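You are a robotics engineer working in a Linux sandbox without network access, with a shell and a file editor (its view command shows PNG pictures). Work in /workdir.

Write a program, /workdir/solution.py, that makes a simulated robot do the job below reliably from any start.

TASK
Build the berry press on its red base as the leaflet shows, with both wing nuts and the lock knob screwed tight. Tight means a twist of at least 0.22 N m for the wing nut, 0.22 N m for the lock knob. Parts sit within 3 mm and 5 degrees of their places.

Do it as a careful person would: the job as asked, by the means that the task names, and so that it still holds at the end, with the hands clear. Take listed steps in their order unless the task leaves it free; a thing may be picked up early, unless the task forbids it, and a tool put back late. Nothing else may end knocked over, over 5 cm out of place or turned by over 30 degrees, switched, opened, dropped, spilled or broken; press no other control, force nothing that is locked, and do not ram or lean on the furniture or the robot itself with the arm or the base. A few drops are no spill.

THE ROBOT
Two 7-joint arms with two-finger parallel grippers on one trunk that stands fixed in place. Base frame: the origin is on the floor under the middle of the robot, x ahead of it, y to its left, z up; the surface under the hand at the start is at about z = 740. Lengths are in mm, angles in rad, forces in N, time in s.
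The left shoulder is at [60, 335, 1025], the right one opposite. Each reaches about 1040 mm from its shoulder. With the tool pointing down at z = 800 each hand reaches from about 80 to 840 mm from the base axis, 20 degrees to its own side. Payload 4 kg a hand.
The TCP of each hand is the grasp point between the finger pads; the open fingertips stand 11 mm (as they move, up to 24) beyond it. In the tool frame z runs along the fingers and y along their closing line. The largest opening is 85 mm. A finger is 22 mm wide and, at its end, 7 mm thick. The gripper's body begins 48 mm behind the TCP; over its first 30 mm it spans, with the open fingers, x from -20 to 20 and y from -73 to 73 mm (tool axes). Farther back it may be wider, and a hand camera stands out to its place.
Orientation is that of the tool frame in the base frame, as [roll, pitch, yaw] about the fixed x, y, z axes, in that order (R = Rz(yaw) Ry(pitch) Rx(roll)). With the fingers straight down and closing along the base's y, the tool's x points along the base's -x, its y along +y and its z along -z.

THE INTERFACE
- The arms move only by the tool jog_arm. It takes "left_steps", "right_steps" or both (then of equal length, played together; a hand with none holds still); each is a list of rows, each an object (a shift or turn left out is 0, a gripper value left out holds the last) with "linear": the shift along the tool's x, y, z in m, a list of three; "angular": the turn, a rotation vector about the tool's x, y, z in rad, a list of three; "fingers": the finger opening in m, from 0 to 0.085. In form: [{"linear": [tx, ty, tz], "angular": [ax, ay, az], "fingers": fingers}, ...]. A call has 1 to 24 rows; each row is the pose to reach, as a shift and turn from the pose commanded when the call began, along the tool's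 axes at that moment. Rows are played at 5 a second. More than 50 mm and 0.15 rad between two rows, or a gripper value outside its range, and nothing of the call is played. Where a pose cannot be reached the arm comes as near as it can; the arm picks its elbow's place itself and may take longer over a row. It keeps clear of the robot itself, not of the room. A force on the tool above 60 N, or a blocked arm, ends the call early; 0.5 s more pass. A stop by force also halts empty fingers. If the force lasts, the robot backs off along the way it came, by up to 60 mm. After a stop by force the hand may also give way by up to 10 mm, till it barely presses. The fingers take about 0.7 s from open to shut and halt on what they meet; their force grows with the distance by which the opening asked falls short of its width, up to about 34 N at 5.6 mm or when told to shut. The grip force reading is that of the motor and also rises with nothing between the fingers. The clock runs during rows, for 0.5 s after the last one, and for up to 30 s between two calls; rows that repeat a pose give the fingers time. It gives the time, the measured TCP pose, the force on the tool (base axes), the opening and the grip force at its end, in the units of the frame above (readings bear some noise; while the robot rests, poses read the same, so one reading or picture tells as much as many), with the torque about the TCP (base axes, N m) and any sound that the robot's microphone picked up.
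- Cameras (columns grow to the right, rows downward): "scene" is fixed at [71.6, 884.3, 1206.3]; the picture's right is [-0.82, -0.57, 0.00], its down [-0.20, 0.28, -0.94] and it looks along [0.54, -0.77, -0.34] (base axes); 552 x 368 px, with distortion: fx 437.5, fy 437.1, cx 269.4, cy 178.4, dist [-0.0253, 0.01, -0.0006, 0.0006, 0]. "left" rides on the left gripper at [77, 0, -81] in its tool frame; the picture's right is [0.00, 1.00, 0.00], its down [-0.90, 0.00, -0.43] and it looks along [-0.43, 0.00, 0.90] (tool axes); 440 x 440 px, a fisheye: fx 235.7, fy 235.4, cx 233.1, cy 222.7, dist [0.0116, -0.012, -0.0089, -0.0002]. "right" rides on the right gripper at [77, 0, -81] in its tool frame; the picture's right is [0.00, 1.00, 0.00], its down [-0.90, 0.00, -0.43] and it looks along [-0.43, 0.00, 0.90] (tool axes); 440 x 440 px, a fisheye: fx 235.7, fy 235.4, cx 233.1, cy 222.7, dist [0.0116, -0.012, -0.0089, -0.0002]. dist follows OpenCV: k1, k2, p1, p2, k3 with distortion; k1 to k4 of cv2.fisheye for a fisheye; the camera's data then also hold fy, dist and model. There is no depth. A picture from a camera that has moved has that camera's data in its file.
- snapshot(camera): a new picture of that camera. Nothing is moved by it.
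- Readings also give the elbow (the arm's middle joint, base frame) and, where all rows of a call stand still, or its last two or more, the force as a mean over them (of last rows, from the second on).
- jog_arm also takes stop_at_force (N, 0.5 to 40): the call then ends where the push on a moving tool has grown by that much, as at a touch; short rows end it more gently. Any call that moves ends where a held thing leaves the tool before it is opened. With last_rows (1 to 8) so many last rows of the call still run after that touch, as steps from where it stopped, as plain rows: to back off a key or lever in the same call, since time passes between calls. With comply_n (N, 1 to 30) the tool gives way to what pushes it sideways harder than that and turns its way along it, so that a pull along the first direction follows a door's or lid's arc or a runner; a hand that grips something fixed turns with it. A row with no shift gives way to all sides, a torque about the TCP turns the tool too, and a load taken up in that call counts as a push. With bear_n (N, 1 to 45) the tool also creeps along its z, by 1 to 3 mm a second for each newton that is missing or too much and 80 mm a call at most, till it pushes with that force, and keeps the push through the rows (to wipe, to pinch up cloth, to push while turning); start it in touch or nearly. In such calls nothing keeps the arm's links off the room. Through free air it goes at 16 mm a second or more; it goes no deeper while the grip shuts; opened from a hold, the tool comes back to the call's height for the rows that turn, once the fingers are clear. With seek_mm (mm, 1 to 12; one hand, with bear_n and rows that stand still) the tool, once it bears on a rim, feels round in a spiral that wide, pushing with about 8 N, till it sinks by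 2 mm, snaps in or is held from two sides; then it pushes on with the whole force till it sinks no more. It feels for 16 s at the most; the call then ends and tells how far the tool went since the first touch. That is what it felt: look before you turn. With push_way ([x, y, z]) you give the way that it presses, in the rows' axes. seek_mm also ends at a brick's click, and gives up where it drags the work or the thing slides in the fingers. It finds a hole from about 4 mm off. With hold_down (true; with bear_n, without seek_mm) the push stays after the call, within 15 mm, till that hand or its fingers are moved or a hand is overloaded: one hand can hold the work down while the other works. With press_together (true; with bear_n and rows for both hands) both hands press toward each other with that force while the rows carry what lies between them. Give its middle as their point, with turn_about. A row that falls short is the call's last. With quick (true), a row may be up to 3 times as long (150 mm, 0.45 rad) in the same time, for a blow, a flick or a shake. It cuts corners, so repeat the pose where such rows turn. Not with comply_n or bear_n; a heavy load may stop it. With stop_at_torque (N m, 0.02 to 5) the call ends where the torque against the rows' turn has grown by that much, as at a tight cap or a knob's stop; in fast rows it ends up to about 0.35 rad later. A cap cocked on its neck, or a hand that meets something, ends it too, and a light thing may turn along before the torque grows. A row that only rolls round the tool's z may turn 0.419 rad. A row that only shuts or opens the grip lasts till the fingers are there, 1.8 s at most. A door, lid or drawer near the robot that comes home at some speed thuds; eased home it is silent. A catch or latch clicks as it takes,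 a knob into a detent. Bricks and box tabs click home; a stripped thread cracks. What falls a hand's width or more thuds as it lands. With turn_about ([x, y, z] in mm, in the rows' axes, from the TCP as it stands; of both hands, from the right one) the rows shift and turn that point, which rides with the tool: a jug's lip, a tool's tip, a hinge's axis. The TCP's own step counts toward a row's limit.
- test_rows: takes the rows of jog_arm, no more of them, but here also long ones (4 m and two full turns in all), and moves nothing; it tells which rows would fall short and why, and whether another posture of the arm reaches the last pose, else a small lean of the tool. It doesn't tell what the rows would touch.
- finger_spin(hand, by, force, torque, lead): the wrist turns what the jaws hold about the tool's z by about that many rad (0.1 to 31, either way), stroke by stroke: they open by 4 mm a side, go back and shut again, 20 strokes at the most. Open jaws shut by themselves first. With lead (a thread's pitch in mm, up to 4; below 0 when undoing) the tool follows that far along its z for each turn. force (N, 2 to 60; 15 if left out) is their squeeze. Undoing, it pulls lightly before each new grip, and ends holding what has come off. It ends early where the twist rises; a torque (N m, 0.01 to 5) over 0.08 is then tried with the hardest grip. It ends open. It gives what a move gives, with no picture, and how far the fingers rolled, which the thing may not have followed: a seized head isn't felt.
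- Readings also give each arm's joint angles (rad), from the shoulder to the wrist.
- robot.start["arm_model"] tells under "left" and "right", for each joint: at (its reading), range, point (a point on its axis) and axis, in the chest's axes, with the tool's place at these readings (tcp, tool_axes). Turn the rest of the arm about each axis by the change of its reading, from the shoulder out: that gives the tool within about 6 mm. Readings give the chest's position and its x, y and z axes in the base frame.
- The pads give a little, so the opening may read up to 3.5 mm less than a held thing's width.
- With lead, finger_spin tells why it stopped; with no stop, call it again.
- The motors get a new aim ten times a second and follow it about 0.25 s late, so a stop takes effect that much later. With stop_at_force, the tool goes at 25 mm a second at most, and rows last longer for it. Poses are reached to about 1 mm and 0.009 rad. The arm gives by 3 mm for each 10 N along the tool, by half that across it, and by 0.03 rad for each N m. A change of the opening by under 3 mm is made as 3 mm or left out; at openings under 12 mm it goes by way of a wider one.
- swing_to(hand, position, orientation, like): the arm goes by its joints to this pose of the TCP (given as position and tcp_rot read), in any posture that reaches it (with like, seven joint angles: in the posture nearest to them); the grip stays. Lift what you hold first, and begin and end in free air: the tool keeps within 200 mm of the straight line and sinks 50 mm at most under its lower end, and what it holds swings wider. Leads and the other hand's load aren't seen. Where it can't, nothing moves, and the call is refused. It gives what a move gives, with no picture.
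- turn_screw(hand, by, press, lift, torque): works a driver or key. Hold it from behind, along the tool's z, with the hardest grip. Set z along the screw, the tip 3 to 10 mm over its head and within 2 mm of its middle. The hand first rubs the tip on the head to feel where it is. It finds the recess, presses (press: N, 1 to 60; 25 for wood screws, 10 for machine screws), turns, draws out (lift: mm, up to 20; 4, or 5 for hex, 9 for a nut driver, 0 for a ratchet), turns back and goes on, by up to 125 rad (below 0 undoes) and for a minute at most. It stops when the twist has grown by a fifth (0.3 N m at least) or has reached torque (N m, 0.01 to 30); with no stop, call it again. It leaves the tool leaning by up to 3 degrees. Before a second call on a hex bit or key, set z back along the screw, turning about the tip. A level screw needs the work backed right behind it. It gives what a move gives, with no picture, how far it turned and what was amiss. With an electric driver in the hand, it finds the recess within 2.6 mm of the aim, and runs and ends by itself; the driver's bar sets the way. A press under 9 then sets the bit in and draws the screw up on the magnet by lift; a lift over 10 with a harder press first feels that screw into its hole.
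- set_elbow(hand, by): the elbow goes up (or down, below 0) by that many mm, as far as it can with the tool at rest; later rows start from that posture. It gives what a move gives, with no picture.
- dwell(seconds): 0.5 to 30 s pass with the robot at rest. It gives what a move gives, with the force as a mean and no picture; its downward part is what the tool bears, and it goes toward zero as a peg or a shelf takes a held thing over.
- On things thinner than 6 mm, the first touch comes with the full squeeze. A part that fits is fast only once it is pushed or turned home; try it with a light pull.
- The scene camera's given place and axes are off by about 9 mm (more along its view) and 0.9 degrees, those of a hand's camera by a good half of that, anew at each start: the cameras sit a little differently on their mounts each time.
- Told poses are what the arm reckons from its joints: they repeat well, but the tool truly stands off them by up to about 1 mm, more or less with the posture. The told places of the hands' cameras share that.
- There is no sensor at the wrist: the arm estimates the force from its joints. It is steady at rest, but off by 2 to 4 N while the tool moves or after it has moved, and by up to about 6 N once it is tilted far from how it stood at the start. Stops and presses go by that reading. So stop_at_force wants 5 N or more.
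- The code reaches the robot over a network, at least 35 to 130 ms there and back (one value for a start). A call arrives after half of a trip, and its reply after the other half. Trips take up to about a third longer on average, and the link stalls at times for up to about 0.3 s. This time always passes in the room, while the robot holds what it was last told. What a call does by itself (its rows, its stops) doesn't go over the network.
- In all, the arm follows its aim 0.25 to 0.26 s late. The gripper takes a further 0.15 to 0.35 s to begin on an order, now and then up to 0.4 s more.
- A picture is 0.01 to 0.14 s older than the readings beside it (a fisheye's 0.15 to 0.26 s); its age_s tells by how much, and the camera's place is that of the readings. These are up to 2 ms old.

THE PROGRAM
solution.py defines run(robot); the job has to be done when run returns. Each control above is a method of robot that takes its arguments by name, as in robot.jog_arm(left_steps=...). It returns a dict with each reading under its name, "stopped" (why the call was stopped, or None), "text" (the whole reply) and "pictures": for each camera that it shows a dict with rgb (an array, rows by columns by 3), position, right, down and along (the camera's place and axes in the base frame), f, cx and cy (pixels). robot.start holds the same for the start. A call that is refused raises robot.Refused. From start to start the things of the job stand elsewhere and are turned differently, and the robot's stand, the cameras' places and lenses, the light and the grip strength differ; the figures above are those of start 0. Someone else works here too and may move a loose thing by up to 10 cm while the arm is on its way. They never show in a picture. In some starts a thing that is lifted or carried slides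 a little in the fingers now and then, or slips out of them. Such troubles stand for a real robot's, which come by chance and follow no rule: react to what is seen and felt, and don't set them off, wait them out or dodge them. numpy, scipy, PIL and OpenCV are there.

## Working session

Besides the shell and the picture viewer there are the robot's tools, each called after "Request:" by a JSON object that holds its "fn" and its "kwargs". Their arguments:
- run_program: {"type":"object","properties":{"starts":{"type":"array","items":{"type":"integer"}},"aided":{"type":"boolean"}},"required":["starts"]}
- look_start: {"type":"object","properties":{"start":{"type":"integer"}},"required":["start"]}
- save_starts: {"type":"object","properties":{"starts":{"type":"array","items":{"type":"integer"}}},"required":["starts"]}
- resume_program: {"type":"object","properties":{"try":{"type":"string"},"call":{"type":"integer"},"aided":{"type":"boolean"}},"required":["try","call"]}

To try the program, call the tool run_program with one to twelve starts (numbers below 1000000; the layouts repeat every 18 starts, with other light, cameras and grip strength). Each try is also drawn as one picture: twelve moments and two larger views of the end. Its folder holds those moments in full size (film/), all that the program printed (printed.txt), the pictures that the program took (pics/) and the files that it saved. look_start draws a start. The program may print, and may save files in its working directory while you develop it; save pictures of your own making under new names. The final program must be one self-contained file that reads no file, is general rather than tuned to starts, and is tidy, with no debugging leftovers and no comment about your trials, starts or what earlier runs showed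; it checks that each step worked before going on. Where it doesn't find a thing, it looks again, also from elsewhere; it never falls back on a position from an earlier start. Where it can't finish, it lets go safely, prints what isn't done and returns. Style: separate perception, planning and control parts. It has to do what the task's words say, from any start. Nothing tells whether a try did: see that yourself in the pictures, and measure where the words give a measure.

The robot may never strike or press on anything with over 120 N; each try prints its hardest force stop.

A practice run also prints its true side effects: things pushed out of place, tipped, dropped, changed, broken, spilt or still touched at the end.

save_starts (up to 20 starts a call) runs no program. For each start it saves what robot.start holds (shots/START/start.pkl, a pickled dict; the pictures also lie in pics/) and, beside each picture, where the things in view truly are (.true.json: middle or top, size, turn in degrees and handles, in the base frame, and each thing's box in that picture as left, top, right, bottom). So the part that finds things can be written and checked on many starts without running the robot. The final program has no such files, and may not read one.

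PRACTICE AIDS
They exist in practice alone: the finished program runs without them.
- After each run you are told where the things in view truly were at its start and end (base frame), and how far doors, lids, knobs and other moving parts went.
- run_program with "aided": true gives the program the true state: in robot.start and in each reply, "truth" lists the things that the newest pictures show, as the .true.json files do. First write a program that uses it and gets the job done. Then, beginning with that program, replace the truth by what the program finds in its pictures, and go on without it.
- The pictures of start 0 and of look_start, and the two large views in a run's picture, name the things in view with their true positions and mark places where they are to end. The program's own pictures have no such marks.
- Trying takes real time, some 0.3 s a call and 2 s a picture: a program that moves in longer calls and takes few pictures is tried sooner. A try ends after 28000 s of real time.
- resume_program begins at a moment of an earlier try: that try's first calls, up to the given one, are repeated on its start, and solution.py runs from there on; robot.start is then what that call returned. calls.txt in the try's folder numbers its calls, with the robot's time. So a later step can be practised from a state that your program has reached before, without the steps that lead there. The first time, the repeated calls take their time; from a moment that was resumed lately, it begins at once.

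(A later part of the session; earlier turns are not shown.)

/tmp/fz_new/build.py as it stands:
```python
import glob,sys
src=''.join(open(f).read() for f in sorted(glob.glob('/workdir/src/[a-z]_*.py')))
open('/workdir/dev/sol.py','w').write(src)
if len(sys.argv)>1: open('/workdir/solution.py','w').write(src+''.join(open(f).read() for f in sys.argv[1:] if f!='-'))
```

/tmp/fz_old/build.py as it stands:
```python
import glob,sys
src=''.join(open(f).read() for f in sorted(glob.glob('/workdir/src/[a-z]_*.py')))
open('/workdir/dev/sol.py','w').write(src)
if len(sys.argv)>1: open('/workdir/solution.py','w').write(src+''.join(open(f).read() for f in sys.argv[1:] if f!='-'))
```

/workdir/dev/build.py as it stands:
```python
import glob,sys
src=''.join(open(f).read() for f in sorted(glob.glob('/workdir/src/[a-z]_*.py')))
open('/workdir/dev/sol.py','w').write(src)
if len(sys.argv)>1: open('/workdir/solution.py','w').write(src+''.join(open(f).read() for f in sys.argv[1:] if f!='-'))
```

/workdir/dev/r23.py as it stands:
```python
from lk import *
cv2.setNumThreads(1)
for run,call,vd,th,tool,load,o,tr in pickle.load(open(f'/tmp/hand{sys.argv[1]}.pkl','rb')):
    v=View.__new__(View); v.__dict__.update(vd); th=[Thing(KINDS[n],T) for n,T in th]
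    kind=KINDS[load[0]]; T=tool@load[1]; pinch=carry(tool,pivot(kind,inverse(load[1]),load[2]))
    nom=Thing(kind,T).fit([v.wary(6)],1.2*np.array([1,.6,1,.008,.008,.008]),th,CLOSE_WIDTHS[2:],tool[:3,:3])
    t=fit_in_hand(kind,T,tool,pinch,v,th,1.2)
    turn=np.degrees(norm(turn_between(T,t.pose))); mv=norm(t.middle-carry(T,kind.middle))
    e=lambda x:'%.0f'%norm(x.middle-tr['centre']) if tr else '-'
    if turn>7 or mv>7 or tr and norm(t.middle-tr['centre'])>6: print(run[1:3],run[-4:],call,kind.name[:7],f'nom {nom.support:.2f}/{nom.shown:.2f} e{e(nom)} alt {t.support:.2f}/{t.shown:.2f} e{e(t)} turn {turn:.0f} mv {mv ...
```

```bash
cd /workdir; cat src/f_job.py
```

```text
# ======================================================================================
# Control: taking parts up, putting them in, and screwing them tight
# ======================================================================================

NUT_TWIST, KNOB_TWIST = 0.35, 0.24
LEAST_TURNS, MOST_TURNS = 4.5, 10


class Stuck(Exception):
    """The job cannot go on."""


class Fitter:
    """The hands' skills. Each checks its outcome and raises Mishap where that is not as it should be."""

    def __init__(self, robot):
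        self.crew = Crew(robot)
        self.room, self.arms = self.crew.room, self.crew.arms
        self.lookout = Lookout(self.crew)
        self.fitted = self.lookout.fixed
        self.tight, self.turns, self.lost_at = [], collections.Counter(), None

    def the(self, kind):
        return next((thing for thing in self.room.things if thing.kind is kind), None)

    def free_seats(self, kind):
        """The free seats for a kind of part, and a cost that has the far ones filled first."""
        seats = seats_of(kind, self.the(SEATS[kind].on))
        taken = [thing.pose[:3, 3] for thing in self.fitted if thing.kind is kind]
        seats = np.array([seat for seat in seats if all(norm(seat[:2, 3] - at[:2]) > 20 for at in taken)])
        return seats, (norm(seats[:, :2, 3]).max() - norm(seats[:, :2, 3])) / 200

    def lose(self, thing):
        self.room.things = self.room.without(thing)
        self.lost_at = thing.middle

    def confirm(self, arm, thing):
        """Fit a thing anew from where the hand is; tells how it has to be moved to match."""
        fresh = refit(thing, [arm.look()], self.room.without(thing))
        if fresh.score < 0.28:
            self.lose(thing)
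            self.lookout.doubted.append(thing)
            raise Mishap(f'the {thing.kind.name} is not where it was')
        change = fresh.pose @ inverse(thing.pose)
        thing.pose, thing.views = fresh.pose, fresh.views
        return change

    def approach(self, way, closed):
        """Bring the fingers round or behind a thing, as it is seen from close by."""
        arm, thing = way.arm, way.thing
        end = way.moves[-1] @ way.tool
        self.crew.travel(arm, backed(way.tool, STAND_OFF), way.posture, [way.tool, end, shifted(end, LIFT * Z)], way.opening)
        self.room.failures.append(way.tool)
        change = self.confirm(arm, thing)
        self.room.failures.pop()
        tool = shifted(way.tool, carry(change, thing.middle) - thing.middle) if thing.kind.round or not closed else change @ way.tool
        if self.room.hand_gap(np.array([tool, tool]), [way.width, way.opening], [thing]).min() < -0.5:
            raise Mishap(f'the {thing.kind.name} needs another grasp')
        arm.go(backed(tool, 45))
        arm.go(backed(tool, 6), stop_at_force=12) and arm.go(tool, 3, stop_at_force=12)
        self.lose(thing)
        if norm((arm.pose - tool)[:3, 3]) > 3:
            self.room.failures.append(way.tool)
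            raise Mishap(f'something is in the way at the {thing.kind.name}')
        return tool

    def shove(self, way):
        """Push a thing along the table, and find it again."""
        arm, slide = way.arm, way.moves[-1][:3, 3]
        self.approach(way, False)
        self.room.shoved_from.append(way.thing.middle)
        arm.go(shifted(arm.pose, slide), 10, stop_at_force=14)
        arm.go(shifted(arm.pose, 6 * Z - 6 * unit(slide)), 8)
        self.room.failures.append(way.tool)
        self.lost_at = carry(way.end, way.thing.kind.middle)
        self.recover()

    def fetch(self, pick):
        """Take a thing up and see how it lies in the hand."""
        arm, thing = pick.arm, pick.thing
        level = laid_level(thing)[1] < 0.5
        tool, sink = self.approach(pick, True), Z * 0
        if thing.kind is NUT and abs(thing.pose[2, 0]) > 0.2:  # one of its wings lies on the table
            sink = Z * (TABLE_Z - 0.7 - carry(tool, lattice([-11, 11], [0], [fingertip(pick.width)]))[:, 2].min())
            arm.go(shifted(tool, sink))
        arm.grip(0)
        if abs(arm.width - pick.width) > 3.5:
            self.room.failures.append(pick.tool)
            arm.grip(pick.opening)
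            raise Mishap(f'the grasp of the {thing.kind.name} failed')
        arm.load = Load(thing.kind, inverse(shifted(pick.tool, sink)) @ pick.body, pick.width, pick.opening, pick.tool)
        free = pick.moves[-1] @ arm.pose
        path = stepped([arm.pose, *pick.moves @ arm.pose, shifted(free, 12 * Z)], 5, TURN / 2)
        if not (arm.play(path, stop_at_force=25) and arm.go(shifted(free, LIFT * Z), 25)):
            arm.rest(1)
            if arm.holds:
                self.room.failures.append(pick.tool)
                arm.grip(pick.opening)
                arm.load = None
            raise Mishap(f'the {thing.kind.name} did not come up')
        self.check_load(arm, arm.look(), 1.2 if level else 2.5)
        self.lost_at = None

    def check_load(self, arm, view, doubt=0.4):
        """Measure how the held thing lies in the hand; tells whether the picture agrees with that."""
        load = arm.load
        if not arm.holds:
            raise Mishap(f'the {load.kind.name} has slipped out')
        pinch = carry(arm.pose, pivot(load.kind, inverse(load.held), load.width))
        thing = fit_in_hand(load.kind, arm.carried.pose, arm.pose, pinch, view, self.room.things, doubt)
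        if thing.support > 0.3:
            load.held = inverse(arm.pose) @ thing.pose
        return thing.support > 0.3 or thing.shown < 0.15

    def release(self, arm):
        """Let go, and draw the hand back; gives the thing as it was left."""
        thing, opening = arm.carried, arm.load.opening
        arm.load = None
        arm.grip(opening)
        self.room.things.append(thing)
        arm.go(backed(arm.pose, 24), 8, stop_at_force=15)
        arm.go(backed(arm.pose, STAND_OFF - 24))
        return thing

    def set_down(self, arm):
        """Put the held thing on a free spot of the table. The grasp has not got it to a seat, so another is preferred next."""
        load = arm.load
        places, costs, rise = self.room.spots(load.kind, self.the(BASE).middle, (0, 2, 5, 15))
        ways = self.room.ways(load.kind, places, costs, load.grasp, rise, [arm])
        if not ways:
            raise Mishap(f'there is no place for the {load.kind.name}')
        way = ways[0]
        self.crew.travel(arm, shifted(way.tool, 25 * Z), way.posture, [way.tool, backed(way.tool, STAND_OFF)])
        self.check_load(arm, arm.look())
        tool = way.body @ inverse(load.held)
        arm.go(shifted(tool, 8 * Z), 15, stop_at_force=9) and arm.go(shifted(tool, -0.3 * Z), 1.5, stop_at_force=6)
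        thing = self.release(arm)
        thing.pose = laid_level(Thing(thing.kind, way.body))[0]
        self.room.failures.append(load.taken_at)
        self.confirm(arm, thing)
        return thing

    def measure_press(self, arm, views, kind):
        """Fit anew the part of the press that this kind of part goes on; gives its pose as this arm now has it."""
        carrier = self.the(SEATS[kind].on)
        joined = {NUT: [CROSSBAR], HANDLE: [NUT], KNOB: [NUT, HANDLE]}.get(kind, [])
        parts = [carrier] + [thing for thing in self.fitted if thing.kind in joined]
        fresh = fit_standing(parts, views, self.room.without(*parts) + ([arm.carried] if arm.load else []))
        if fresh.support < 0.35 and arm.load and not self.fitted:
            self.set_down(arm)
            self.lose(carrier)
            raise Mishap('the base is not where it was')
        if fresh.support < 0.3:
            return carrier.pose
        level = aimed(np.r_[fresh.pose[:2, 3], carrier.pose[2, 3]], Z, fresh.pose[:3, 0])
        change = level @ inverse(carrier.pose)
        for thing in [self.the(BASE), *self.fitted]:
            thing.pose = change @ thing.pose
        return fresh.pose

    def deliver(self, arm):
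        """Bring the held part to a seat and put it in; tells whether there was a way to."""
        load, kind = arm.load, arm.load.kind
        seat, carrier = SEATS[kind], self.the(SEATS[kind].on)
        places, costs, rise = seat.places(*self.free_seats(kind))
        ways = self.room.ways(kind, places, costs, load.grasp, rise, [arm])
        if not ways or ways.cost[0] > 1.5 * HOPELESS:
            return False
        way = ways[0]
        release = (carry(way.body, kind.middle) - carry(carrier.pose, kind.middle))[2] - seat.height
        home = inverse(carrier.pose) @ shifted(way.body, -Z * release)
        hover = shifted(way.tool, Z * (seat.clear - release))
        self.crew.travel(arm, hover, way.posture, [way.tool, backed(way.tool, STAND_OFF)])
        if seat.clear > seat.entry + HOVER:
            self.check_load(arm, arm.look())
            arm.go(shifted(carrier.pose @ home, Z * (seat.entry + HOVER)) @ inverse(load.held), stop_at_force=9)
        if not any(self.insert(arm, home, release, radius) for radius in (4, 6, 8)):
            self.room.failures.append(way.tool)
            raise Mishap(f'the {kind.name} does not go in')
        thing = self.release(arm)
        self.check_seated(arm, thing, home)
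        self.fitted.append(thing)
        return True

    def insert(self, arm, home, release, radius):
        """One try at lowering the load into its seat, feeling round so far; it is lifted out again if that fails.
        Tells whether the hand is done with it: it is down, or it has slipped out and may have dropped in."""
        load, seat = arm.load, SEATS[arm.load.kind]
        view = arm.look()
        if not arm.holds:
            return True
        self.check_load(arm, view)
        goal = self.measure_press(arm, [view], load.kind) @ home

        def tool_at(height):
            return shifted(goal, Z * height) @ inverse(load.held)

        def height():
            return (arm.carried.pose - goal)[2, 3]

        if norm(turn_between(arm.pose, tool_at(0))) > 0.4:
            raise Mishap(f'the {load.kind.name} has swung in the hand')
        arm.go(tool_at(seat.entry + 7), 8, stop_at_force=20)
        if arm.go(tool_at(max(seat.entry - 6, release)), 2, stop_at_force=10) and height() > release + 1:
            arm.go(tool_at(release), 4, stop_at_force=10)
        for _ in range(2):  # the handle sinks twice: over the stud, then over the square
            stuck_at = height()
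            if stuck_at > release + 1.5 and arm.holds:
                arm.seek(radius)
            if height() > stuck_at - 4:
                break
        view = arm.look()
        if not arm.holds:
            return True
        agreed = self.check_load(arm, view)
        foot = carry(arm.carried.pose, load.kind.corners)
        foot = foot[foot[:, 2] < foot[:, 2].min() + 3.5].mean(0)
        if agreed and height() < release + 2 and (load.kind is not STAVE or norm((foot - goal[:3, 3])[:2]) < 6):
            return True
        arm.go(shifted(arm.pose, Z * (seat.entry + HOVER - height())), 10)
        return False

    def check_seated(self, arm, thing, home):
        """See that a part sits at its place on the press, from more sides if the first look leaves a doubt."""
        carrier, views, others = self.the(SEATS[thing.kind].on), [arm.look()], self.room.without(thing)
        for last in (False, True):
            thing.pose = seat = carrier.pose @ home
            if last:
                views += self.lookout.around(thing.middle, 230, 2, [thing])
                seat = self.measure_press(arm, views, thing.kind) @ home
            fresh = fit_on_seat(thing.kind, seat, views, others)
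            if fresh.support > 0.42 and (fresh.shown > 0.5 or last) and misfit(thing.kind, fresh.pose, seat) < 1:
                thing.pose = carrier.pose @ home
                return
        if fresh.support > 0.42:
            thing.pose, thing.views = fresh.pose, views
        else:
            self.lose(thing)
        raise Mishap(f'the {thing.kind.name} is not seated')

    def find_on_thread(self, arm, thing, seat, doubt):
        """See how far a nut or knob is down from its seat on the press. In doubt, it is lost if it does not show there."""
        views, others = [arm.look()], self.room.without(thing)
        for more in (2 * doubt, 0):
            top = self.measure_press(arm, views, thing.kind) @ seat
            fresh = fit_on_thread(thing.kind, top, TWISTS[thing.kind].sink, views, others)
            if fresh.score > 0.45 and norm((fresh.pose - top)[:2, 3]) < 6:
                thing.pose = aimed(np.r_[top[:2, 3], fresh.pose[2, 3]], Z, fresh.pose[:3, 0])
                return (top - thing.pose)[2, 3]
            views += self.lookout.around(thing.middle, 200, more, [thing])
        if doubt:
            self.fitted.remove(thing)
            self.lose(thing)
            raise Mishap(f'the {thing.kind.name} is not on its stud')
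        return 0

    def screw(self, thing):
        """Screw a nut or knob down its stud till it is tight, and see that it is down."""
        kind, twist, seat = thing.kind, TWISTS[thing.kind], SEATS[thing.kind]
        carrier = self.the(seat.on)
        top = inverse(carrier.pose) @ min(seats_of(kind, carrier), key=lambda T: norm((T - thing.pose)[:3, 3]))
        centre = top[:3, 3] + Z * (twist.centre - twist.sink)
        way = self.room.best_twist(thing, carry(carrier.pose, centre), twist)
        if way is None:
            self.room.failures.clear()
            raise Mishap(f'the {kind.name} is out of reach')
        arm, place = way.arm, inverse(carrier.pose) @ way.tool
        onward = twist.rehearsal(way.tool, carry(carrier.pose, centre))[:-1]
        self.crew.travel(arm, backed(way.tool, 45), way.posture, onward, twist.opening)
        views = [arm.look()]
        there = self.measure_press(arm, views, kind)
        if twist.fork:
            wings = fit_on_thread(kind, there @ top, twist.sink, views, self.room.without(thing)).pose[:3, 0]
            strokes = self.fork_strokes(arm, there @ place, wings, twist)
        else:
            strokes = self.grip_strokes(arm, there @ place, carry(there, centre), twist)
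        tight = False
        for turns, tight in strokes:
            self.turns[thing] += turns
            if tight:
                break
        arm.go(backed(arm.pose, 45 + (arm.pose - there @ place)[:3, 3] @ arm.pose[:3, 2]), 15)
        doubt = not tight or self.turns[thing] < LEAST_TURNS
        down = self.find_on_thread(arm, thing, top, doubt)
        if not tight or doubt and down < twist.sink / 2:
            self.room.failures.append(way.tool)
            raise Mishap(f'the {kind.name} is not screwed home')
        self.tight.append(thing)

    def fork_strokes(self, arm, tool, wings, twist):
        """Run a wing nut down with the open fingers as a fork; yields each stroke's turns, and whether the nut is tight."""
        window, play, misses = twist.window, 0.72, 0

        def angle():
            return turn_between(tool, arm.pose) @ tool[:3, 2]

        wings = np.arctan2(wings @ tool[:3, 1], wings @ tool[:3, 0])
        for _ in range(2 * MOST_TURNS):
            start = (wings + window + 0.05) % np.pi - window - 0.05
            down = tool @ pose(turn=Z * start)
            arm.roll(start - angle())
            arm.go(backed(down, 36), fingers=twist.opening)
            if not arm.go(down, 10, stop_at_force=12):
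                return
            for _ in range(4):
                if angle() > window - 0.04 or arm.roll(window - angle(), 0.17, stop_at_torque=0.36):
                    break
                clear = tool @ pose(turn=Z * (angle() - 0.45))
                arm.go(clear, fingers=twist.opening) or arm.go(clear)
                if self.wrench(arm, twist.opening):
                    yield (angle() - start) / (2 * np.pi), True
                misses += 1
                if misses == 3:
                    return
                arm.go(tool @ pose(turn=Z * angle()), fingers=twist.opening)
            wings = angle() - play
            arm.go(tool @ pose(turn=Z * (angle() - 0.3)))
            arm.go(backed(arm.pose, 36))
            yield max(wings - start, 0) / (2 * np.pi), False

    @staticmethod
    def wrench(arm, opening):
        """Turn against a wing nut's wings in small steps; tells whether it is tight. Its twist is the torque that goes
        when the fingers open. An upright hand pinches the hub for this; a leaning one would slip off it."""
        arm.grip(0 if arm.pose[2, 2] < -0.975 else opening)
        moments, width = [arm.moment[2]], arm.width
        for _ in range(12):
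            arm.jog([pose(turn=Z * 0.07)] * 2)
            moments.append(arm.moment[2])
            if moments[-1] - np.median(moments[:3]) > 1.7 * NUT_TWIST or abs(arm.width - width) > 3:
                break
        arm.grip(opening + 9)
        return max(moments[-2:]) - arm.moment[2] > NUT_TWIST

    @staticmethod
    def grip_strokes(arm, tool, centre, twist):
        """Turn the knob down till the pads slip on it; yields each stroke's turns, and whether the knob is tight.
        Its twist is the torque that goes when the fingers open."""
        stroke = [twist.turned(tool, centre, angle) for angle in np.linspace(-twist.window, twist.window, 16)]
        felt, at = [], arm.go(tool, 10, stop_at_force=12) and arm.play(stroke[7::-1])
        for _ in np.arange(0, MOST_TURNS, twist.window / np.pi) if at else ():
            arm.grip(0)
            gripped = abs(arm.width - grasps_of(KNOB).widths[0]) < 3.5 and arm.jog(inverse(stroke[0]) @ stroke[1:], stop_at_torque=1.2)
            loaded = arm.moment[2]
            arm.grip(twist.opening)
            felt = felt[-2:] + [loaded - arm.moment[2]]
            yield gripped * twist.window / np.pi, len(felt) == 3 and min(felt) > 0.6 * KNOB_TWIST and np.mean(felt) > KNOB_TWIST
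            if not (gripped and arm.jog(inverse(stroke[-1]) @ stroke[-2::-1])):
                return
            if norm((arm.pose - stroke[0])[:3, 3]) > 1.5:
                arm.go(stroke[0])

    def recover(self):
        """Bring the hands into free air after a mishap, and look for what was lost."""
        for arm in self.arms:
            if arm.load:
                arm.rest(1)
            if arm.load and not arm.holds:
                self.lost_at, arm.load = arm.carried.middle, None
            if not arm.parked and not arm.load and self.lost_at is not None:
                if arm.pose[2, 3] < TABLE_Z + 150 or arm.width > 5 and norm(arm.pose[:3, 3] - self.lost_at) < 80:
                    arm.go(backed(arm.pose, 20), 8, stop_at_force=20) and arm.go(backed(arm.pose, 45))
        if self.lost_at is not None and not any(arm.load for arm in self.arms):
            spot, self.lost_at = self.lost_at, None
            self.lookout.search_near(spot)


# ======================================================================================
# The job
# ======================================================================================

MOVES_PER_PART, SEARCH_ROUNDS = 24, 6


class Job(Fitter):
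    """Builds the press part by part, in the leaflet's order."""

    def __init__(self, robot):
        super().__init__(robot)
        self.handy = []

    def wanting(self, kind):
        """How many parts of a kind are not yet in place, or not yet tight."""
        return STOCK[kind] - sum(thing.kind is kind for thing in (self.tight if kind in TWISTS else self.fitted))

    def loose(self, *kinds):
        """The loose parts of some kinds, the most urgent first."""
        return sorted((thing for thing in self.room.without(*self.fitted) if thing.kind in kinds), key=self.urgency, reverse=True)

    def urgency(self, thing):
        """Parts near the base and parts on top of others are best taken first."""
        top = carry(thing.pose, thing.kind.corners)[:, 2].max() - TABLE_Z
        return 4 * ramp(norm((thing.middle - self.the(BASE).pose[:3, 3])[:2]), 230, 140) + ramp(top, 14, 60)

    def choose(self, kind):
        """The best pick of a part of this kind: straight to a seat if that can be done, else to a free spot."""
        targets = [SEATS[kind].places(*self.free_seats(kind))]
        targets += [self.room.spots(kind, self.the(BASE).middle, drops) for drops in ((0,), (0, 5))]
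        best = None
        for thing in self.loose(kind):
            bonus, upright = self.urgency(thing), max((thing.pose @ twin)[2, 2] for twin in kind.twins) > 0.95
            for (places, costs, rise), good_enough in zip(targets, (3, 4.5, 11)):
                pick = (best is None or best.cost + bonus > good_enough) and self.room.best_pick(thing, places, costs, rise)
                if pick:
                    pick.direct = places is targets[0][0]
                    pick.cost += (0 if pick.direct else 1.5 + 4 * upright - min(costs)) - bonus
                    best = pick if best is None or pick.cost < best.cost else best
        return best

    def clear_ground(self):
        """Move a part that the growing press would hem in; tells whether there was one to move."""
        hemmed = []
        for thing in self.loose(*PARTS):
            if thing not in self.handy:
                (hemmed if self.room.hemmed_in(thing, self.the(BASE)) else self.handy).append(thing)
        for thing in hemmed:
            pick = self.room.best_pick(thing, *self.room.spots(thing.kind, self.the(BASE).middle))
            if pick:
                self.fetch(pick)
                self.handy.append(self.set_down(pick.arm))
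                return True
        return self.dislodge(hemmed)

    def dislodge(self, things):
        """Pull one of the things out from under others, or else push one to a better place; tells whether that could be done."""
        pull = next(filter(None, map(self.room.best_pull, things)), None)
        shove = None if pull else next(filter(None, map(self.room.best_shove, things)), None)
        if pull:
            self.fetch(pull)
            self.handy.append(self.set_down(pull.arm))
        elif shove:
            self.shove(shove)
        return bool(pull or shove)

    def search(self, kind):
        if self.lookout.rounds == SEARCH_ROUNDS:
            raise Stuck(f'a {kind.name} is nowhere to be seen')
        self.lookout.search_everywhere(kind)

    def take(self, kind):
        """Take up a part of this kind; where none can be taken, dislodge one, or look for them anew."""
        pick = self.choose(kind)
        if pick and pick.cost < 2 * HOPELESS:
            self.fetch(pick)
            if not pick.direct:
                self.set_down(pick.arm)
        elif not self.dislodge(self.loose(kind)):
            self.room.failures.clear()
            if kind in self.lookout.missing:
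                self.search(kind)
            for thing in self.loose(kind)[:1]:
                self.lookout.search_near(thing.middle)

    def advance(self, kind, clearing):
        """Make one move toward having a part of this kind in place."""
        arm = next((arm for arm in self.arms if arm.load), None)
        slack = [thing for thing in self.fitted if thing.kind in TWISTS and thing not in self.tight]
        if self.the(BASE) is None:
            self.search(BASE)
        elif arm:
            if arm.load.kind is not kind or not self.deliver(arm):
                self.set_down(arm)
        elif slack:
            self.screw(slack[0])
        elif not (clearing and self.clear_ground()):
            self.take(kind)

    def fit(self, kind):
        """Put one more part of a kind in its place."""
        wanting = self.wanting(kind)
        for move in range(MOVES_PER_PART):
            try:
                self.advance(kind, clearing=len(self.fitted) < 2 and move < 8)
            except Mishap:
                self.recover()
            if self.wanting(kind) < wanting:
                return
        raise Stuck(f'a {kind.name} could not be fitted')

    def build(self):
        self.lookout.first_survey()
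        for kind in PARTS:
            while self.wanting(kind):
                self.fit(kind)

    def withdraw(self):
        """Put down what is still held, and bring the hands clear."""
        for arm in self.arms:
            for _ in range(4):
                try:
                    if arm.load:
                        self.set_down(arm)
                    self.crew.park(arm)
                except Mishap:
                    self.recover()


def run(robot):
    cv2.setNumThreads(1)
    job = Job(robot)
    try:
        job.build()
    except (Stuck, Mishap) as reason:
        print(f'Stopped: {reason}. Not done:', ', '.join(f'{job.wanting(kind)} x {kind.name}' for kind in PARTS if job.wanting(kind)))
    job.withdraw()
```

```bash
cd /workdir; ls /tmp/hand0.pkl /tmp/hand1.pkl /tmp/solution_v9.py; cp /tmp/solution_v9.py dev/solution_v9.py; cd dev; python3 build.py; (time python3 r23.py 0 > /tmp/r23_old0.txt) 2>&1 | grep real & python3 r23.py 1 > /tmp/r23_old1.txt; wait; cat /tmp/r23_old0.txt /tmp/r23_old1.txt
```

```text
/tmp/hand0.pkl
/tmp/hand1.pkl
/tmp/solution_v9.py
real	0m30.941s
16 2003 124 crossba nom 0.38/0.78 e14 alt 0.67/0.86 e3 turn 2 mv 15
16 2005 103 sleeve nom 0.30/0.62 e7 alt 0.50/0.62 e12 turn 7 mv 12
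17 3018 810 wing nu nom 0.56/0.95 e2 alt 0.75/0.94 e1 turn 7 mv 1
17 3036 806 wing nu nom 0.48/0.97 e4 alt 0.70/0.97 e3 turn 10 mv 1
17 3039 298 stave nom 0.59/0.54 e1 alt 0.68/0.31 e15 turn 19 mv 14
18 3046 735 wing nu nom 0.43/0.93 e1 alt 0.71/0.96 e1 turn 9 mv 1
18 3052 580 crossba nom 0.14/0.76 e13 alt 0.66/0.79 e1 turn 52 mv 14
18 3052 584 crossba nom 0.44/0.75 e8 alt 0.44/0.75 e8 turn 0 mv 1
18 3052 590 crossba nom 0.23/0.76 e24 alt 0.45/0.73 e23 turn 7 mv 5
18 3052 600 crossba nom 0.30/0.68 e40 alt 0.47/0.66 e40 turn 5 mv 3
18 3055 60 stave nom 0.28/0.91 e6 alt 0.73/0.89 e1 turn 1 mv 8
23 3020 61 crossba nom 0.24/0.90 e- alt 0.66/0.93 e- turn 74 mv 34
23 3052 61 crossba nom 0.18/0.42 e- alt 0.67/0.77 e- turn 74 mv 35
23 3074 61 crossba nom 0.21/0.92 e- alt 0.67/0.93 e- turn 70 mv 34
24 4020 1137 lock kn nom 0.28/0.78 e- alt 0.60/0.77 e- turn 0 mv 8
24 4026 241 stave nom 0.13/1.00 e- alt 0.73/0.92 e- turn 63 mv 46
24 4028 551 crossba nom 0.25/0.96 e- alt 0.69/0.94 e- turn 85 mv 39
24 4030 533 crossba nom 0.30/0.86 e- alt 0.61/0.85 e- turn 23 mv 13
24 4030 599 wing nu nom 0.35/0.51 e- alt 0.49/0.46 e- turn 12 mv 3
25 4032 843 handle nom 0.45/0.83 e- alt 0.56/0.74 e- turn 17 mv 4
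25 4039 549 sleeve nom 0.25/0.54 e- alt 0.49/0.54 e- turn 5 mv 10
25 4039 553 sleeve nom 0.39/0.78 e- alt 0.64/0.73 e- turn 4 mv 9
25 4039 638 sleeve nom 0.34/0.47 e- alt 0.58/0.53 e- turn 7 mv 8
25 4039 644 sleeve nom 0.23/0.81 e- alt 0.51/0.82 e- turn 3 mv 8
25 4042 584 crossba nom 0.16/0.39 e- alt 0.68/0.73 e- turn 69 mv 32
16 2006 195 sleeve nom 0.24/0.81 e56 alt 0.59/0.80 e53 turn 7 mv 8
16 2006 219 sleeve nom 0.25/0.82 e235 alt 0.62/0.82 e232 turn 7 mv 8
16 2006 223 sleeve nom 0.26/0.82 e270 alt 0.56/0.83 e268 turn 4 mv 7
16 2006 245 sleeve nom 0.29/0.81 e236 alt 0.69/0.88 e230 turn 7 mv 14
17 3021 303 stave nom 0.31/0.64 e16 alt 0.61/0.73 e2 turn 2 mv 14
17 3040 396 stave nom 0.56/0.95 e8 alt 0.73/0.85 e1 turn 9 mv 8
18 3056 574 crossba nom 0.29/0.76 e11 alt 0.68/0.74 e1 turn 25 mv 11
18 3056 582 crossba nom 0.44/0.73 e3 alt 0.69/0.73 e2 turn 8 mv 4
18 3058 553 crossba nom 0.23/0.67 e6 alt 0.69/0.75 e1 turn 15 mv 7
18 3070 552 crossba nom 0.24/0.77 e12 alt 0.47/0.75 e5 turn 29 mv 10
18 3070 556 crossba nom 0.26/0.76 e10 alt 0.67/0.72 e1 turn 10 mv 9
18 3076 530 crossba nom 0.32/0.87 e9 alt 0.67/0.86 e1 turn 22 mv 13
18 3076 780 wing nu nom 0.34/0.96 e3 alt 0.73/0.97 e1 turn 31 mv 1
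23 3034 65 crossba nom 0.19/0.42 e- alt 0.66/0.77 e- turn 69 mv 34
23 3034 69 crossba nom 0.35/0.77 e- alt 0.68/0.79 e- turn 9 mv 5
23 3056 61 crossba nom 0.20/0.94 e- alt 0.67/0.91 e- turn 82 mv 39
23 4024 65 crossba nom 0.22/0.42 e- alt 0.66/0.71 e- turn 73 mv 35
24 4018 862 wing nu nom 0.58/0.89 e- alt 0.66/0.90 e- turn 8 mv 0
24 4024 551 crossba nom 0.20/0.39 e- alt 0.67/0.70 e- turn 73 mv 34
24 4029 393 stave nom 0.63/0.83 e- alt 0.81/0.84 e- turn 1 mv 8
25 4036 609 plunger nom 0.42/0.61 e- alt 0.59/0.88 e- turn 74 mv 72
25 4040 593 crossba nom 0.43/0.77 e- alt 0.70/0.77 e- turn 1 mv 14
25 4043 304 stave nom 0.41/0.79 e- alt 0.53/0.33 e- turn 83 mv 62
25 4054 625 plunger nom 0.60/0.53 e- alt 0.76/0.69 e- turn 31 mv 33
```

```bash
cd /workdir; cat src/b_models.py
```

```text
# ======================================================================================
# Models: the parts of the press, the things around it and the gripper (mm)
# ======================================================================================

TABLE_Z = 740.0
TABLE_HALF = np.array([350.0, 609.0])
SLOT_RADIUS, SLOT_TOP, FLOOR = 57.0, 63.0, 40.0
POST_X, POST_SHOULDER, POST_TOP = 106.0, 190.0, 218.0
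BAR_HEIGHT = POST_SHOULDER - 16
NUT_ROLL = 0.36  # how far a nut on its side rolls till a wing meets the table
HALF_TURN = pose(turn=Z * np.pi)


class Kind:
    """A sort of thing: its shape, its colour at the `core` points (or on a `cap` that shows while it stands),
    how it can lie on the table (`rests`) or on other things (`leans`), and the poses of itself that
    look the same (`twins`; `round` about z) or much alike (`mistakes`)."""

    def __init__(self, name, shape, tint, core, rests=((0, 0, 0),), leans=(), twins=(), mistakes=(), round=False, cap=None):
        self.name, self.shape, self.tint, self.mistakes, self.round, self.cap = name, shape, tint, mistakes, round, cap
        self.core = np.reshape(core, (-1, 3)).astype(float)
        self.corners = np.vstack(shape.solids)
        self.low, self.high = self.corners.min(0), self.corners.max(0)
        self.middle = (self.low + self.high) / 2
        self.radius = norm(self.corners - self.middle).max()
        self.skin = np.vstack([self.corners, shape.marks[:, :3], shape.outline(np.array([1e4, 0, 0]))[0]])
        self.twins = [np.eye(4)] + list(twins)
        self.rests = [self.laid(pose(turn=turn)) for turn in rests]
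        self.leans = [shifted(self.laid(pose(turn=turn) @ self.rests[0]), Z * up) for turn, up in leans]

    def laid(self, T):
        """The pose T with the thing's middle over the origin and its lowest point at z = 0."""
        middle = carry(T, self.middle)
        return shifted(T, [-middle[0], -middle[1], -carry(T, self.corners)[:, 2].min()])

    def tinted(self, T):
        """The points at which the thing shows its colour in the pose T."""
        if self.tint is None or self.cap is not None and T[2, 2] < 0.5:
            return np.zeros((0, 3))
        return carry(T, self.core if self.cap is None else self.cap)


def lattice(xs, ys, zs):
    return np.stack(np.meshgrid(xs, ys, zs), -1).reshape(-1, 3)


def along_x(shape, z):
    return shape.moved(pose([0, 0, z], Y * np.pi / 2))


def base_kind():
    tan = np.tan(np.pi / 8)
    side = [[[r, s * r * tan, z] for r, s in ((47.4, -1), (47.4, 1), (67.2, 1), (67.2, -1))] for z in (FLOOR, SLOT_TOP)]
    slot = (Shape([np.vstack(side)]) + lines(side[1][:2]) + lines(side[1][2:])
            + lines(oblong(50.7, 63.2, -18.3, 18.3, SLOT_TOP), 5, True))
    tray = drum(87, 33, FLOOR, sides=24).plain() + tube(82.7, 87, FLOOR, 52) + ring(82.7, 52, 8) + ring(87, 52, 8)
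    post = drum(8, 50, POST_SHOULDER, 8) + drum(3.6, POST_SHOULDER, POST_TOP, 3)
    post = post.moved(pose([POST_X, 0, 0])) + box(84, 122, -14, 14, 30, 50).plain()
    leg = Shape([np.vstack([circle(10.5, 0, 8) + 97 * X, oblong(57, 79, -10, 10, 33)])]).moved(pose(turn=Z * np.pi / 4))
    lip = np.array([[-16, -84, 38], [-9, -109, 37], [9, -109, 37], [16, -84, 38]], float)
    spout = Shape([np.vstack([lip, lip - 6 * Z])]) + lines(lip)
    core = np.vstack([circle(65, 60, 8), lattice([-118, -94, 94, 118], [-9, 9], [45]), lattice([-5, 5], [-104, -96], [35])])
    shape = slot.repeated(8) + tray + post.repeated(2) + leg.repeated(4) + spout
    return Kind('base', shape, 'red', core)


def stave_kind():
    body = [oblong(-6, 6, -18, 18, z) for z in (-53.5, 53.5)]
    ends = [oblong(-4, 4, -16, 16, z) for z in (-57.5, 57.5)]
    shape = Shape([np.vstack(body + ends)]) + lines(ends[0], 5, True) + lines(ends[1], 5, True)
    shape = sum((lines(pair) for pair in zip(*body)), shape + lines(body[0], 7, True) + lines(body[1], 7, True))
    over = pose(turn=X * np.pi)
    leans = [(Y * 0.13, 0), (Y * 0.27, 0), (Y * 0.43, 0), (X * 0.4, 0), (X * 0.9, 0),
             (Y * 0, 12), (Y * 0.15, 12), (Y * 0, 23), (Y * 0, 32)]
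    return Kind('stave', shape, 'oak', lattice([0], [-11, 11], np.linspace(-48, 48, 6)),
                rests=[Y * np.pi / 2, X * np.pi / 2, (0, 0, 0)], leans=leans, twins=[HALF_TURN, over, over @ HALF_TURN],
                mistakes=[pose(turn=Z * roll) for roll in (-0.5, 0.5)] + [pose(Z * by) for by in (-14, 14)])


def hoop_kind():
    shape = (tube(54.5, 71.5, 19, 23, 24) + tube(69, 72.3, 0, 19, 24)
             + ring(54.5, 23) + ring(71.5, 23) + ring(72.3, 0, 10))
    return Kind('hoop', shape, 'steel', circle(63, 22, 12), leans=[(Y * 0.12, 0), (Y * 0.3, 0), (Y * 0, 32)], round=True)


def sleeve_kind():
    wall = drum(46.5, 0, 125)
    shape = tube(43, 46.5, 0, 125, 24) + Shape(marks=wall.marks, rounds=wall.rounds) + ring(43, 125) + ring(43, 0)
    return Kind('sleeve', shape, None, np.vstack([circle(44.7, z, 6) for z in (5, 120)]), rests=[(0, 0, 0), Y * np.pi / 2],
                twins=[pose(Z * 125, X * np.pi)], round=True)


def plunger_kind():
    stem = drum(15.3, 15, 125)
    shape = drum(41.7, 0, 15, sides=24) + Shape(stem.solids, rounds=stem.rounds) + drum(16, 125, 128, 3)
    core = np.vstack([circle(25, 8, 6), lattice([0], [0], [35, 65, 95, 120])])
    return Kind('plunger', shape, 'steel', core, rests=[(0, 0, 0), Y * 1.8], leans=[(Y * 1.57, 0), (Y * 1.3, 0)],
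                mistakes=[pose(Z * by) for by in (-36, -24, -12, 12, 24, 36)], round=True, cap=circle(7, 128, 4))


def crossbar_kind():
    holes = ring(4.3, 31, 2).moved(pose([POST_X, 0, 0])).repeated(2)
    spindle = (drum(7, 0, 16) + drum(13, 31, 41, 3) + drum(7, 41, 66) + drum(11, 66, 70, 3)
               + box(-5, 5, -5, 5, 70, 85) + drum(3, 85, 99, 3))
    core = lattice([-90, -65, -40, 40, 65, 90, -117, 117], [-7, 7], [25])
    return Kind('crossbar', box(-121, 121, -15, 15, 16, 31, 7) + holes + spindle, 'red', core,
                rests=[(0, 0, 0), X * np.pi / 2], twins=[HALF_TURN],
                leans=[(X * 0, 10), (X * 0.25, 6), (X * 0.6, 0), (Y * 0.13, 0)],
                mistakes=[turned(np.eye(4), X * k * np.pi / 4, 23.5 * Z) for k in range(1, 8)])


def nut_kind():
    outline = [(8.6, 3.4), (18.5, 8.1), (21.8, 20.7), (16.8, 24.5), (8.4, 13)]
    faces = [[[x, y, z] for x, z in outline] for y in (-1.7, 1.7)]
    wing = Shape([np.vstack(faces)]) + lines(faces[0], 2.5) + lines(faces[1], 2.5)
    shape = drum(9.2, 0, 13, 2.5, 16) + ring(4.5, 0, 2.5) + ring(4.5, 13, 2.5) + wing.repeated(2)
    core = [[x * s, 0, z] for x, z in ((5, 3), (6, 9), (13, 10), (16, 14), (17, 19)) for s in (-1, 1)]
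    on_side = [(pose(turn=X * np.pi / 2) @ pose(turn=Z * roll))[:3, :3] for roll in (0, NUT_ROLL, -NUT_ROLL)]
    return Kind('wing nut', shape, 'brass', core, rests=[*on_side, (0, 0, 0), X * np.pi], twins=[HALF_TURN])


def handle_kind():
    rod = along_x(drum(3.8, 11.5, 50), 9.25)
    arm = Shape(rod.solids, rounds=rod.rounds) + ball(9, [58, 0, 9.25])
    hole = lines(oblong(-5.2, 5.2, -5.2, 5.2, 0), 3, True) + lines(oblong(-5.2, 5.2, -5.2, 5.2, 18.5), 3, True)
    core = np.vstack([lattice([-8, 8], [-8, 8], [12]), lattice([-61, -55, 55, 61], [-3, 3], [9.25])])
    over = pose([0, 0, 18.5], X * np.pi)
    return Kind('handle', box(-11.5, 11.5, -11.5, 11.5, 0, 18.5, 4) + hole + arm.repeated(2), 'black', core,
                rests=[(0, 0, 0), X * np.pi / 2], leans=[(Y * 0.1, 0), (Y * 0.3, 0), (Y * 0, 32)],
                twins=[HALF_TURN, over, over @ HALF_TURN])


def knob_kind():
    dome = Shape([np.vstack([circle(14.4, 24.1, 12), circle(7, 27.5, 12)])])
    core = np.vstack([circle(10, 20, 6), [[0, 0, 20], [0, 0, 5]]])
    return Kind('lock knob', drum(7.7, 0, 13.8, 3) + drum(14.4, 13.8, 24.1, 3) + dome, 'black', core,
                rests=[(0, 0, 0), X * np.pi, Y * 1.12], round=True)


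def rack_kind():
    socket = box(-12.5, 12.5, -24.4, 24.4, 9.6, 31.6).plain()
    socket += lines(oblong(-12.5, 12.5, -24.4, 24.4, 31.6), 9, True) + lines(oblong(-7.3, 7.3, -19.3, 19.3, 31.6), 9, True)
    sockets = (socket.moved(pose(at)) for at in lattice([-63, -21, 21, 63], [-34, 34], [0]))
    return Kind('rack', sum(sockets, box(-81.5, 81.5, -62, 62, 0, 9.6, 12)), None,
                lattice([-70, 0, 70], [-50, 0, 50], [5]), twins=[HALF_TURN])


def rest_kind():
    shape = box(-81, 81, -24, 24, 0, 5) + box(59, 81, -24, 24, 5, 25).repeated(2)
    return Kind('rest', shape, None, lattice([-70, -25, 25, 70], [-18, 18], [3]), twins=[HALF_TURN])


def leaflet_kind():
    sheet = pose([0, 0, 19], Y * 0.59)
    edges = lines([[0, -210, 150], [0, -210, 0], [0, 210, 0], [0, 210, 150]], 15).moved(sheet)
    stand = np.vstack([oblong(0, 170, -210, 210, 0), carry(sheet, lattice([0], [-210, 210], [0, 297]))])
    return Kind('leaflet', Shape([stand]) + edges, 'steel', carry(sheet, lattice([0], [-200, -105, 0, 105, 200], [8, 95])))


def table_kind():
    x, y = TABLE_HALF
    strips = lines([[-x, 560, 0], [x, 560, 0]], 15).repeated(2)
    return Kind('table', box(-x, x, -y, y, -30, 0).plain() + lines(oblong(-x, x, -y, y, 0), 15, True) + strips, None, [0, 0, -9])


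BASE, STAVE, HOOP, SLEEVE, PLUNGER = base_kind(), stave_kind(), hoop_kind(), sleeve_kind(), plunger_kind()
CROSSBAR, NUT, HANDLE, KNOB = crossbar_kind(), nut_kind(), handle_kind(), knob_kind()
RACK, REST, LEAFLET, TABLE = rack_kind(), rest_kind(), leaflet_kind(), table_kind()
STOCK = {BASE: 1, HOOP: 1, CROSSBAR: 1, SLEEVE: 1, PLUNGER: 1, RACK: 1, HANDLE: 1, KNOB: 1, NUT: 2, STAVE: 8, REST: 1}


def fingertip(width):
    """How far the fingertips stand beyond the TCP at this opening."""
    return np.sqrt(57.5 ** 2 - (37 - (85.4 - width) / 2) ** 2) - 33


def finger_links(width):
    """One finger's links as (y, z) end points with their half widths in x."""
    y, tip = width / 2, fingertip(width)
    elbow = np.interp(width, [0, 36, 56, 85], [55, 60, 62, 62]), np.interp(width, [0, 36, 56, 85], [-62, -72, -77, -87])
    return [((y + 13, tip - 42), (y + 26, tip - 50), 14), ((y + 26, tip - 52), elbow, 14),
            ((13, -77), (y + 7.5, tip - 44.5), 19.5), (elbow, (31, -84), 14)]


@functools.lru_cache(maxsize=None)
def gripper_shape(width):
    """The part of the gripper that can hide things from a camera, in the tool frame."""
    y, tip = width / 2, fingertip(width)
    solids = [lattice([-11, 11], [y, y + 7], [tip - 37.5, tip]), lattice([-8, 8], [y + 6, y + 13.5], [tip - 45, tip - 6])]
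    for a, b, half in finger_links(width):
        solids.append(np.array([[x, end[0] + dy, end[1] + dz] for x in (-half, half) for end in (a, b)
                                for dy, dz, _ in circle(6.5, 0, 6)]))
    palm = np.vstack([oblong(-15, 15, -23, 23, -48), oblong(-22, 22, -42, 42, -80), oblong(-38, 38, -42, 42, -105)])
    return Shape(solids).repeated(2) + Shape([palm]) + drum(45, -330, -105).plain()
```

```bash
cd /workdir; grep -n "^def \|^class \|    def " src/d_planning.py; sed -n '/^def grasps_of/,/^class Seat/p' src/d_planning.py | head -120
```

```text
16:def skew(v):
20:def zyz_angles(R):
27:class Chain:
30:    def __init__(self, start, side):
40:    def forward(self, postures):
52:    def stretch(self, tools):
55:    def postures(self, tools):
65:        def frame(angle):
77:    def slack(self, postures):
81:    def elbows(self, postures):
85:    def nearer(self, posture, tool, share=1.0):
92:    def arc(self, vias, start, goal):
101:    def track(self, posture, tools):
112:    def arm_balls(self, postures):
124:def gripper_balls(width):
140:class Grasps:
144:    def __init__(self, poses, widths, openings, costs, hung=None):
148:    def drawn_back(self, by):
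151:    def only(self, rows):
154:    def lifted(self):
158:def bearing(kind, G, width):
164:def pivot(kind, G, width):
169:def pinches(kind, spots, closing, ahead, width, tilts, depths, plays=(12,), wanted_area=120, cost=0.0):
186:def in_sight(points, width):
192:def grasps_of(kind):
194:    def upright(rows, tilt_cost):
242:def turns_of(kind):
247:class Seat:
251:    def __init__(self, on, height, entry, releases, clear=None):
255:    def places(self, seats, costs):
267:def seats_of(kind, carrier):
277:class Twist:
282:    def __init__(self, sink, centre, opening, depths, rolls, window, fork):
286:    def turned(self, tool, centre, angle):
289:    def rehearsal(self, tool, centre):
300:def pushed(thing, contact, way, runs):
313:class Ways:
316:    def __init__(self, **columns):
319:    def __len__(self):
322:    def __bool__(self):
325:    def __getitem__(self, rows):
328:    def cheapest_first(self):
332:class Room:
335:    def __init__(self, table, arms):
340:    def parking(self, chain):
348:    def without(self, *things):
351:    def gap(self, points, radii, skip=(), cap=8.0):
364:    def hand_gap(self, tools, widths, skip=(), cap=8.0):
372:    def arm_gap(self, arm, postures, tools, parked=False):
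384:    def reachable(self, arm, tools, detours=()):
409:    def ways(self, kind, places, costs, grasps, *demands, **more):
421:    def free(self, ways, rise, arms, skip=(), slide=np.zeros(3), margin=1.0):
440:    def way_out(self, thing):
455:    def spots(self, kind, near, drops=(0,)):
476:    def best_pick(self, thing, places, costs, rise):
499:    def covered(self, thing, poses):
504:    def wriggle(self, thing, tool, width):
532:    def best_pull(self, thing):
547:    def grasp_costs(self, thing, poses, slide=np.zeros(3)):
559:    def hemmed_in(self, thing, base):
570:    def inset(self, points):
574:    def awkward(self, thing, T):
583:    def shoves(self, thing):
604:    def best_shove(self, thing):
617:    def behind(self, thing, contact, way, opening):
635:    def best_twist(self, thing, centre, twist):
654:    def lack(self, arm, tools, height):
659:    def hoisted(self, arm, tools, height):
666:    def vias(self, arm, posture, height, fold, tuck):
676:    def risk(self, arm, path, width):
690:    def arm_is_free(self, arm, postures, tools):
694:    def follows(self, arm, posture, tools):
699:    def route(self, arm, goal, posture, onward, width):
727:    def swing_price(self, arm, vias, goal, width):
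731:    def detours(self, arm, posture):
744:    def way_to_the_open(self, arm, width):
755:    def best_jog(self, arm, lines, posture, onward, width):
767:    def vantage(self, arms, eyes, aims, costs, width=85):
783:    def overhead(self, arms, eye):
789:    def viewpoint(self, arms, target, distance, used, skip=(), width=85):
def grasps_of(kind):
    """The grasps on a kind of thing, leaving out those that its symmetry repeats."""
    def upright(rows, tilt_cost):
        return [(G, width, opening, cost + tilt_cost * np.arccos(np.clip(-G[2, 2], -1, 1))) for G, width, opening, cost in rows]

    few, many = [0, -12, 12, -24, 24, -36, 36], [0, 12, 24, 36, 48, 60, 75, 90]
    if kind is STAVE:
        rows = (pinches(kind, [Z * 55], Y, -Z, 36, range(0, 40, 10), (6, 9, 14), (7, 14))
                + pinches(kind, [Z * 46], X, -Z, 12, range(0, 90, 10), (8, 14), (10,), 240)
                + pinches(kind, [Z * 0, Z * 25], X, -Z, 12, (60, 90), (8,), (10,), 240))
        for tilt in (20, 30, 38, 45, 52, 60, 70, 80, 90):
            corner = 11 * heading(np.radians(tilt))
            spots = [X * (corner[0] - 4.2) + Z * (corner[1] + lowest) for lowest in (46, 42, 37, 31, 24, 10, -11)]
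            rows += pinches(kind, spots, Y, -Z, 36, [tilt], [0], (7, 14))
        foot = lattice([-6, 6], [-18, 18], [-50, -65, -80])
        rows = [(G, width, opening, cost + 1.5 * (1 - in_sight(carry(inverse(G), foot), width).mean())
                 + 2 * ramp(norm((G @ CAMERA)[:2, 3]), 70, 20)) for G, width, opening, cost in rows]
    elif kind is HOOP:
        rows = upright(pinches(kind, [X * 62.8 + Z * 21], X, -Z, 19, few, (6, 8), (12,), 12), 1)
    elif kind is SLEEVE:
        rows = upright(pinches(kind, [X * 44.2 + Z * 121], X, -Z, 4.6, few + [-50, 50, -65, 65], (5, 8), (12,), 30), 1)
    elif kind is PLUNGER:
        rows = upright(pinches(kind, [Z * 116], X, -Z, 31, many, (6, 12), (8, 16), 90), 1)
    elif kind is CROSSBAR:
        rows = upright(pinches(kind, [Z * 78], X, -Z, 10, many[:5], (4, 6.5), (16,), 110)
                       + pinches(kind, [Z * 78], Y, -Z, 10, many[:5], (4, 6.5), (16,), 110, cost=0.6)
                       + pinches(kind, [Z * 83.5], X, -Z, 10, (90,), (5.5,), (20,), 110, cost=0.8)
                       + pinches(kind, [Z * 84.7], X, -Z, 10, (75,), (7,), (20,), 110, cost=0.8), 1)
        # A bar that lies on its side is taken by its square with the pads' corners, so that it can swing down past the collar.
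        rows = [(G, *more, turned(G, -X * 1.45 * (G[2, 2] > -0.5), carry(G, pivot(kind, G, 10)))) for G, *more in rows]
    elif kind is NUT:
        rows = upright(pinches(kind, [Z * 20.5], X, -Z, 43.6, (0, 12, 24, 156, 168, 180), (7, 10), (10,), 4), 1)
        rows += pinches(kind, [Z * 6.5], Y, -Z, 18.4, (0, 20, 35, 145, 160, 180), (3,), (12,), 40, cost=5)
        for lean in (0, 8, -8, 16, -16, 25, -25, 35):
            spot = Y * (8.5 - 11 * abs(np.sin(np.radians(lean)))) + Z * (20.5 - 5 * np.sign(lean))
            level = pinches(kind, [spot], X, -Z, 43.6, [90 - lean], [0], (10,), 4, cost=abs(lean) / 5)
            rolls = () if lean else (NUT_ROLL, -NUT_ROLL)
            rows += level + [(pose(turn=Z * roll) @ G, 42, 54, cost + 1) for G, _, _, cost in level for roll in rolls]
    elif kind is HANDLE:
        rolls = [Rotation.from_rotvec(X * roll).apply([Y, -Z]) for roll in (1.25, np.pi / 2, np.pi - 1.25)]
        rows = upright(pinches(kind, [Z * 9.25], Y, -Z, 23, many[:5], (2, 5, 7), (14,), 200)
                       + pinches(kind, [Z * 9.25], Z, -Y, 18.5, many[:3], (5, 8), (14,), 200), 1)
        rows += [row for y, z in rolls for row in pinches(kind, [X * 27 + Z * 9.25], y, z, 7.6, (0, 20), (7, 9), (10,), 40, cost=2)]
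    else:
        rows = upright(pinches(kind, [Z * 19], X, -Z, 29, many + [110, 135, 160, 180], (4, 7), (14,), 50), 1)
        rows += pinches(kind, [Z * 15.5], X, -Z, 29, (118, 125, 132), (3, 5), (14,), 25, cost=3)
        rows = [(G, width, opening, cost + 2 * ramp(unit((G @ CAMERA)[:3, 3])[2], 0.8, 0.9)) for G, width, opening, cost in rows]
    return Grasps(*zip(*rows))


def turns_of(kind):
    """The turns of a thing in itself that leave it as good for a grasp or a seat."""
    return np.array([pose(turn=Z * k * np.pi / 12) @ twin for k in range(24 if kind.round else 1) for twin in kind.twins])


class Seat:
```

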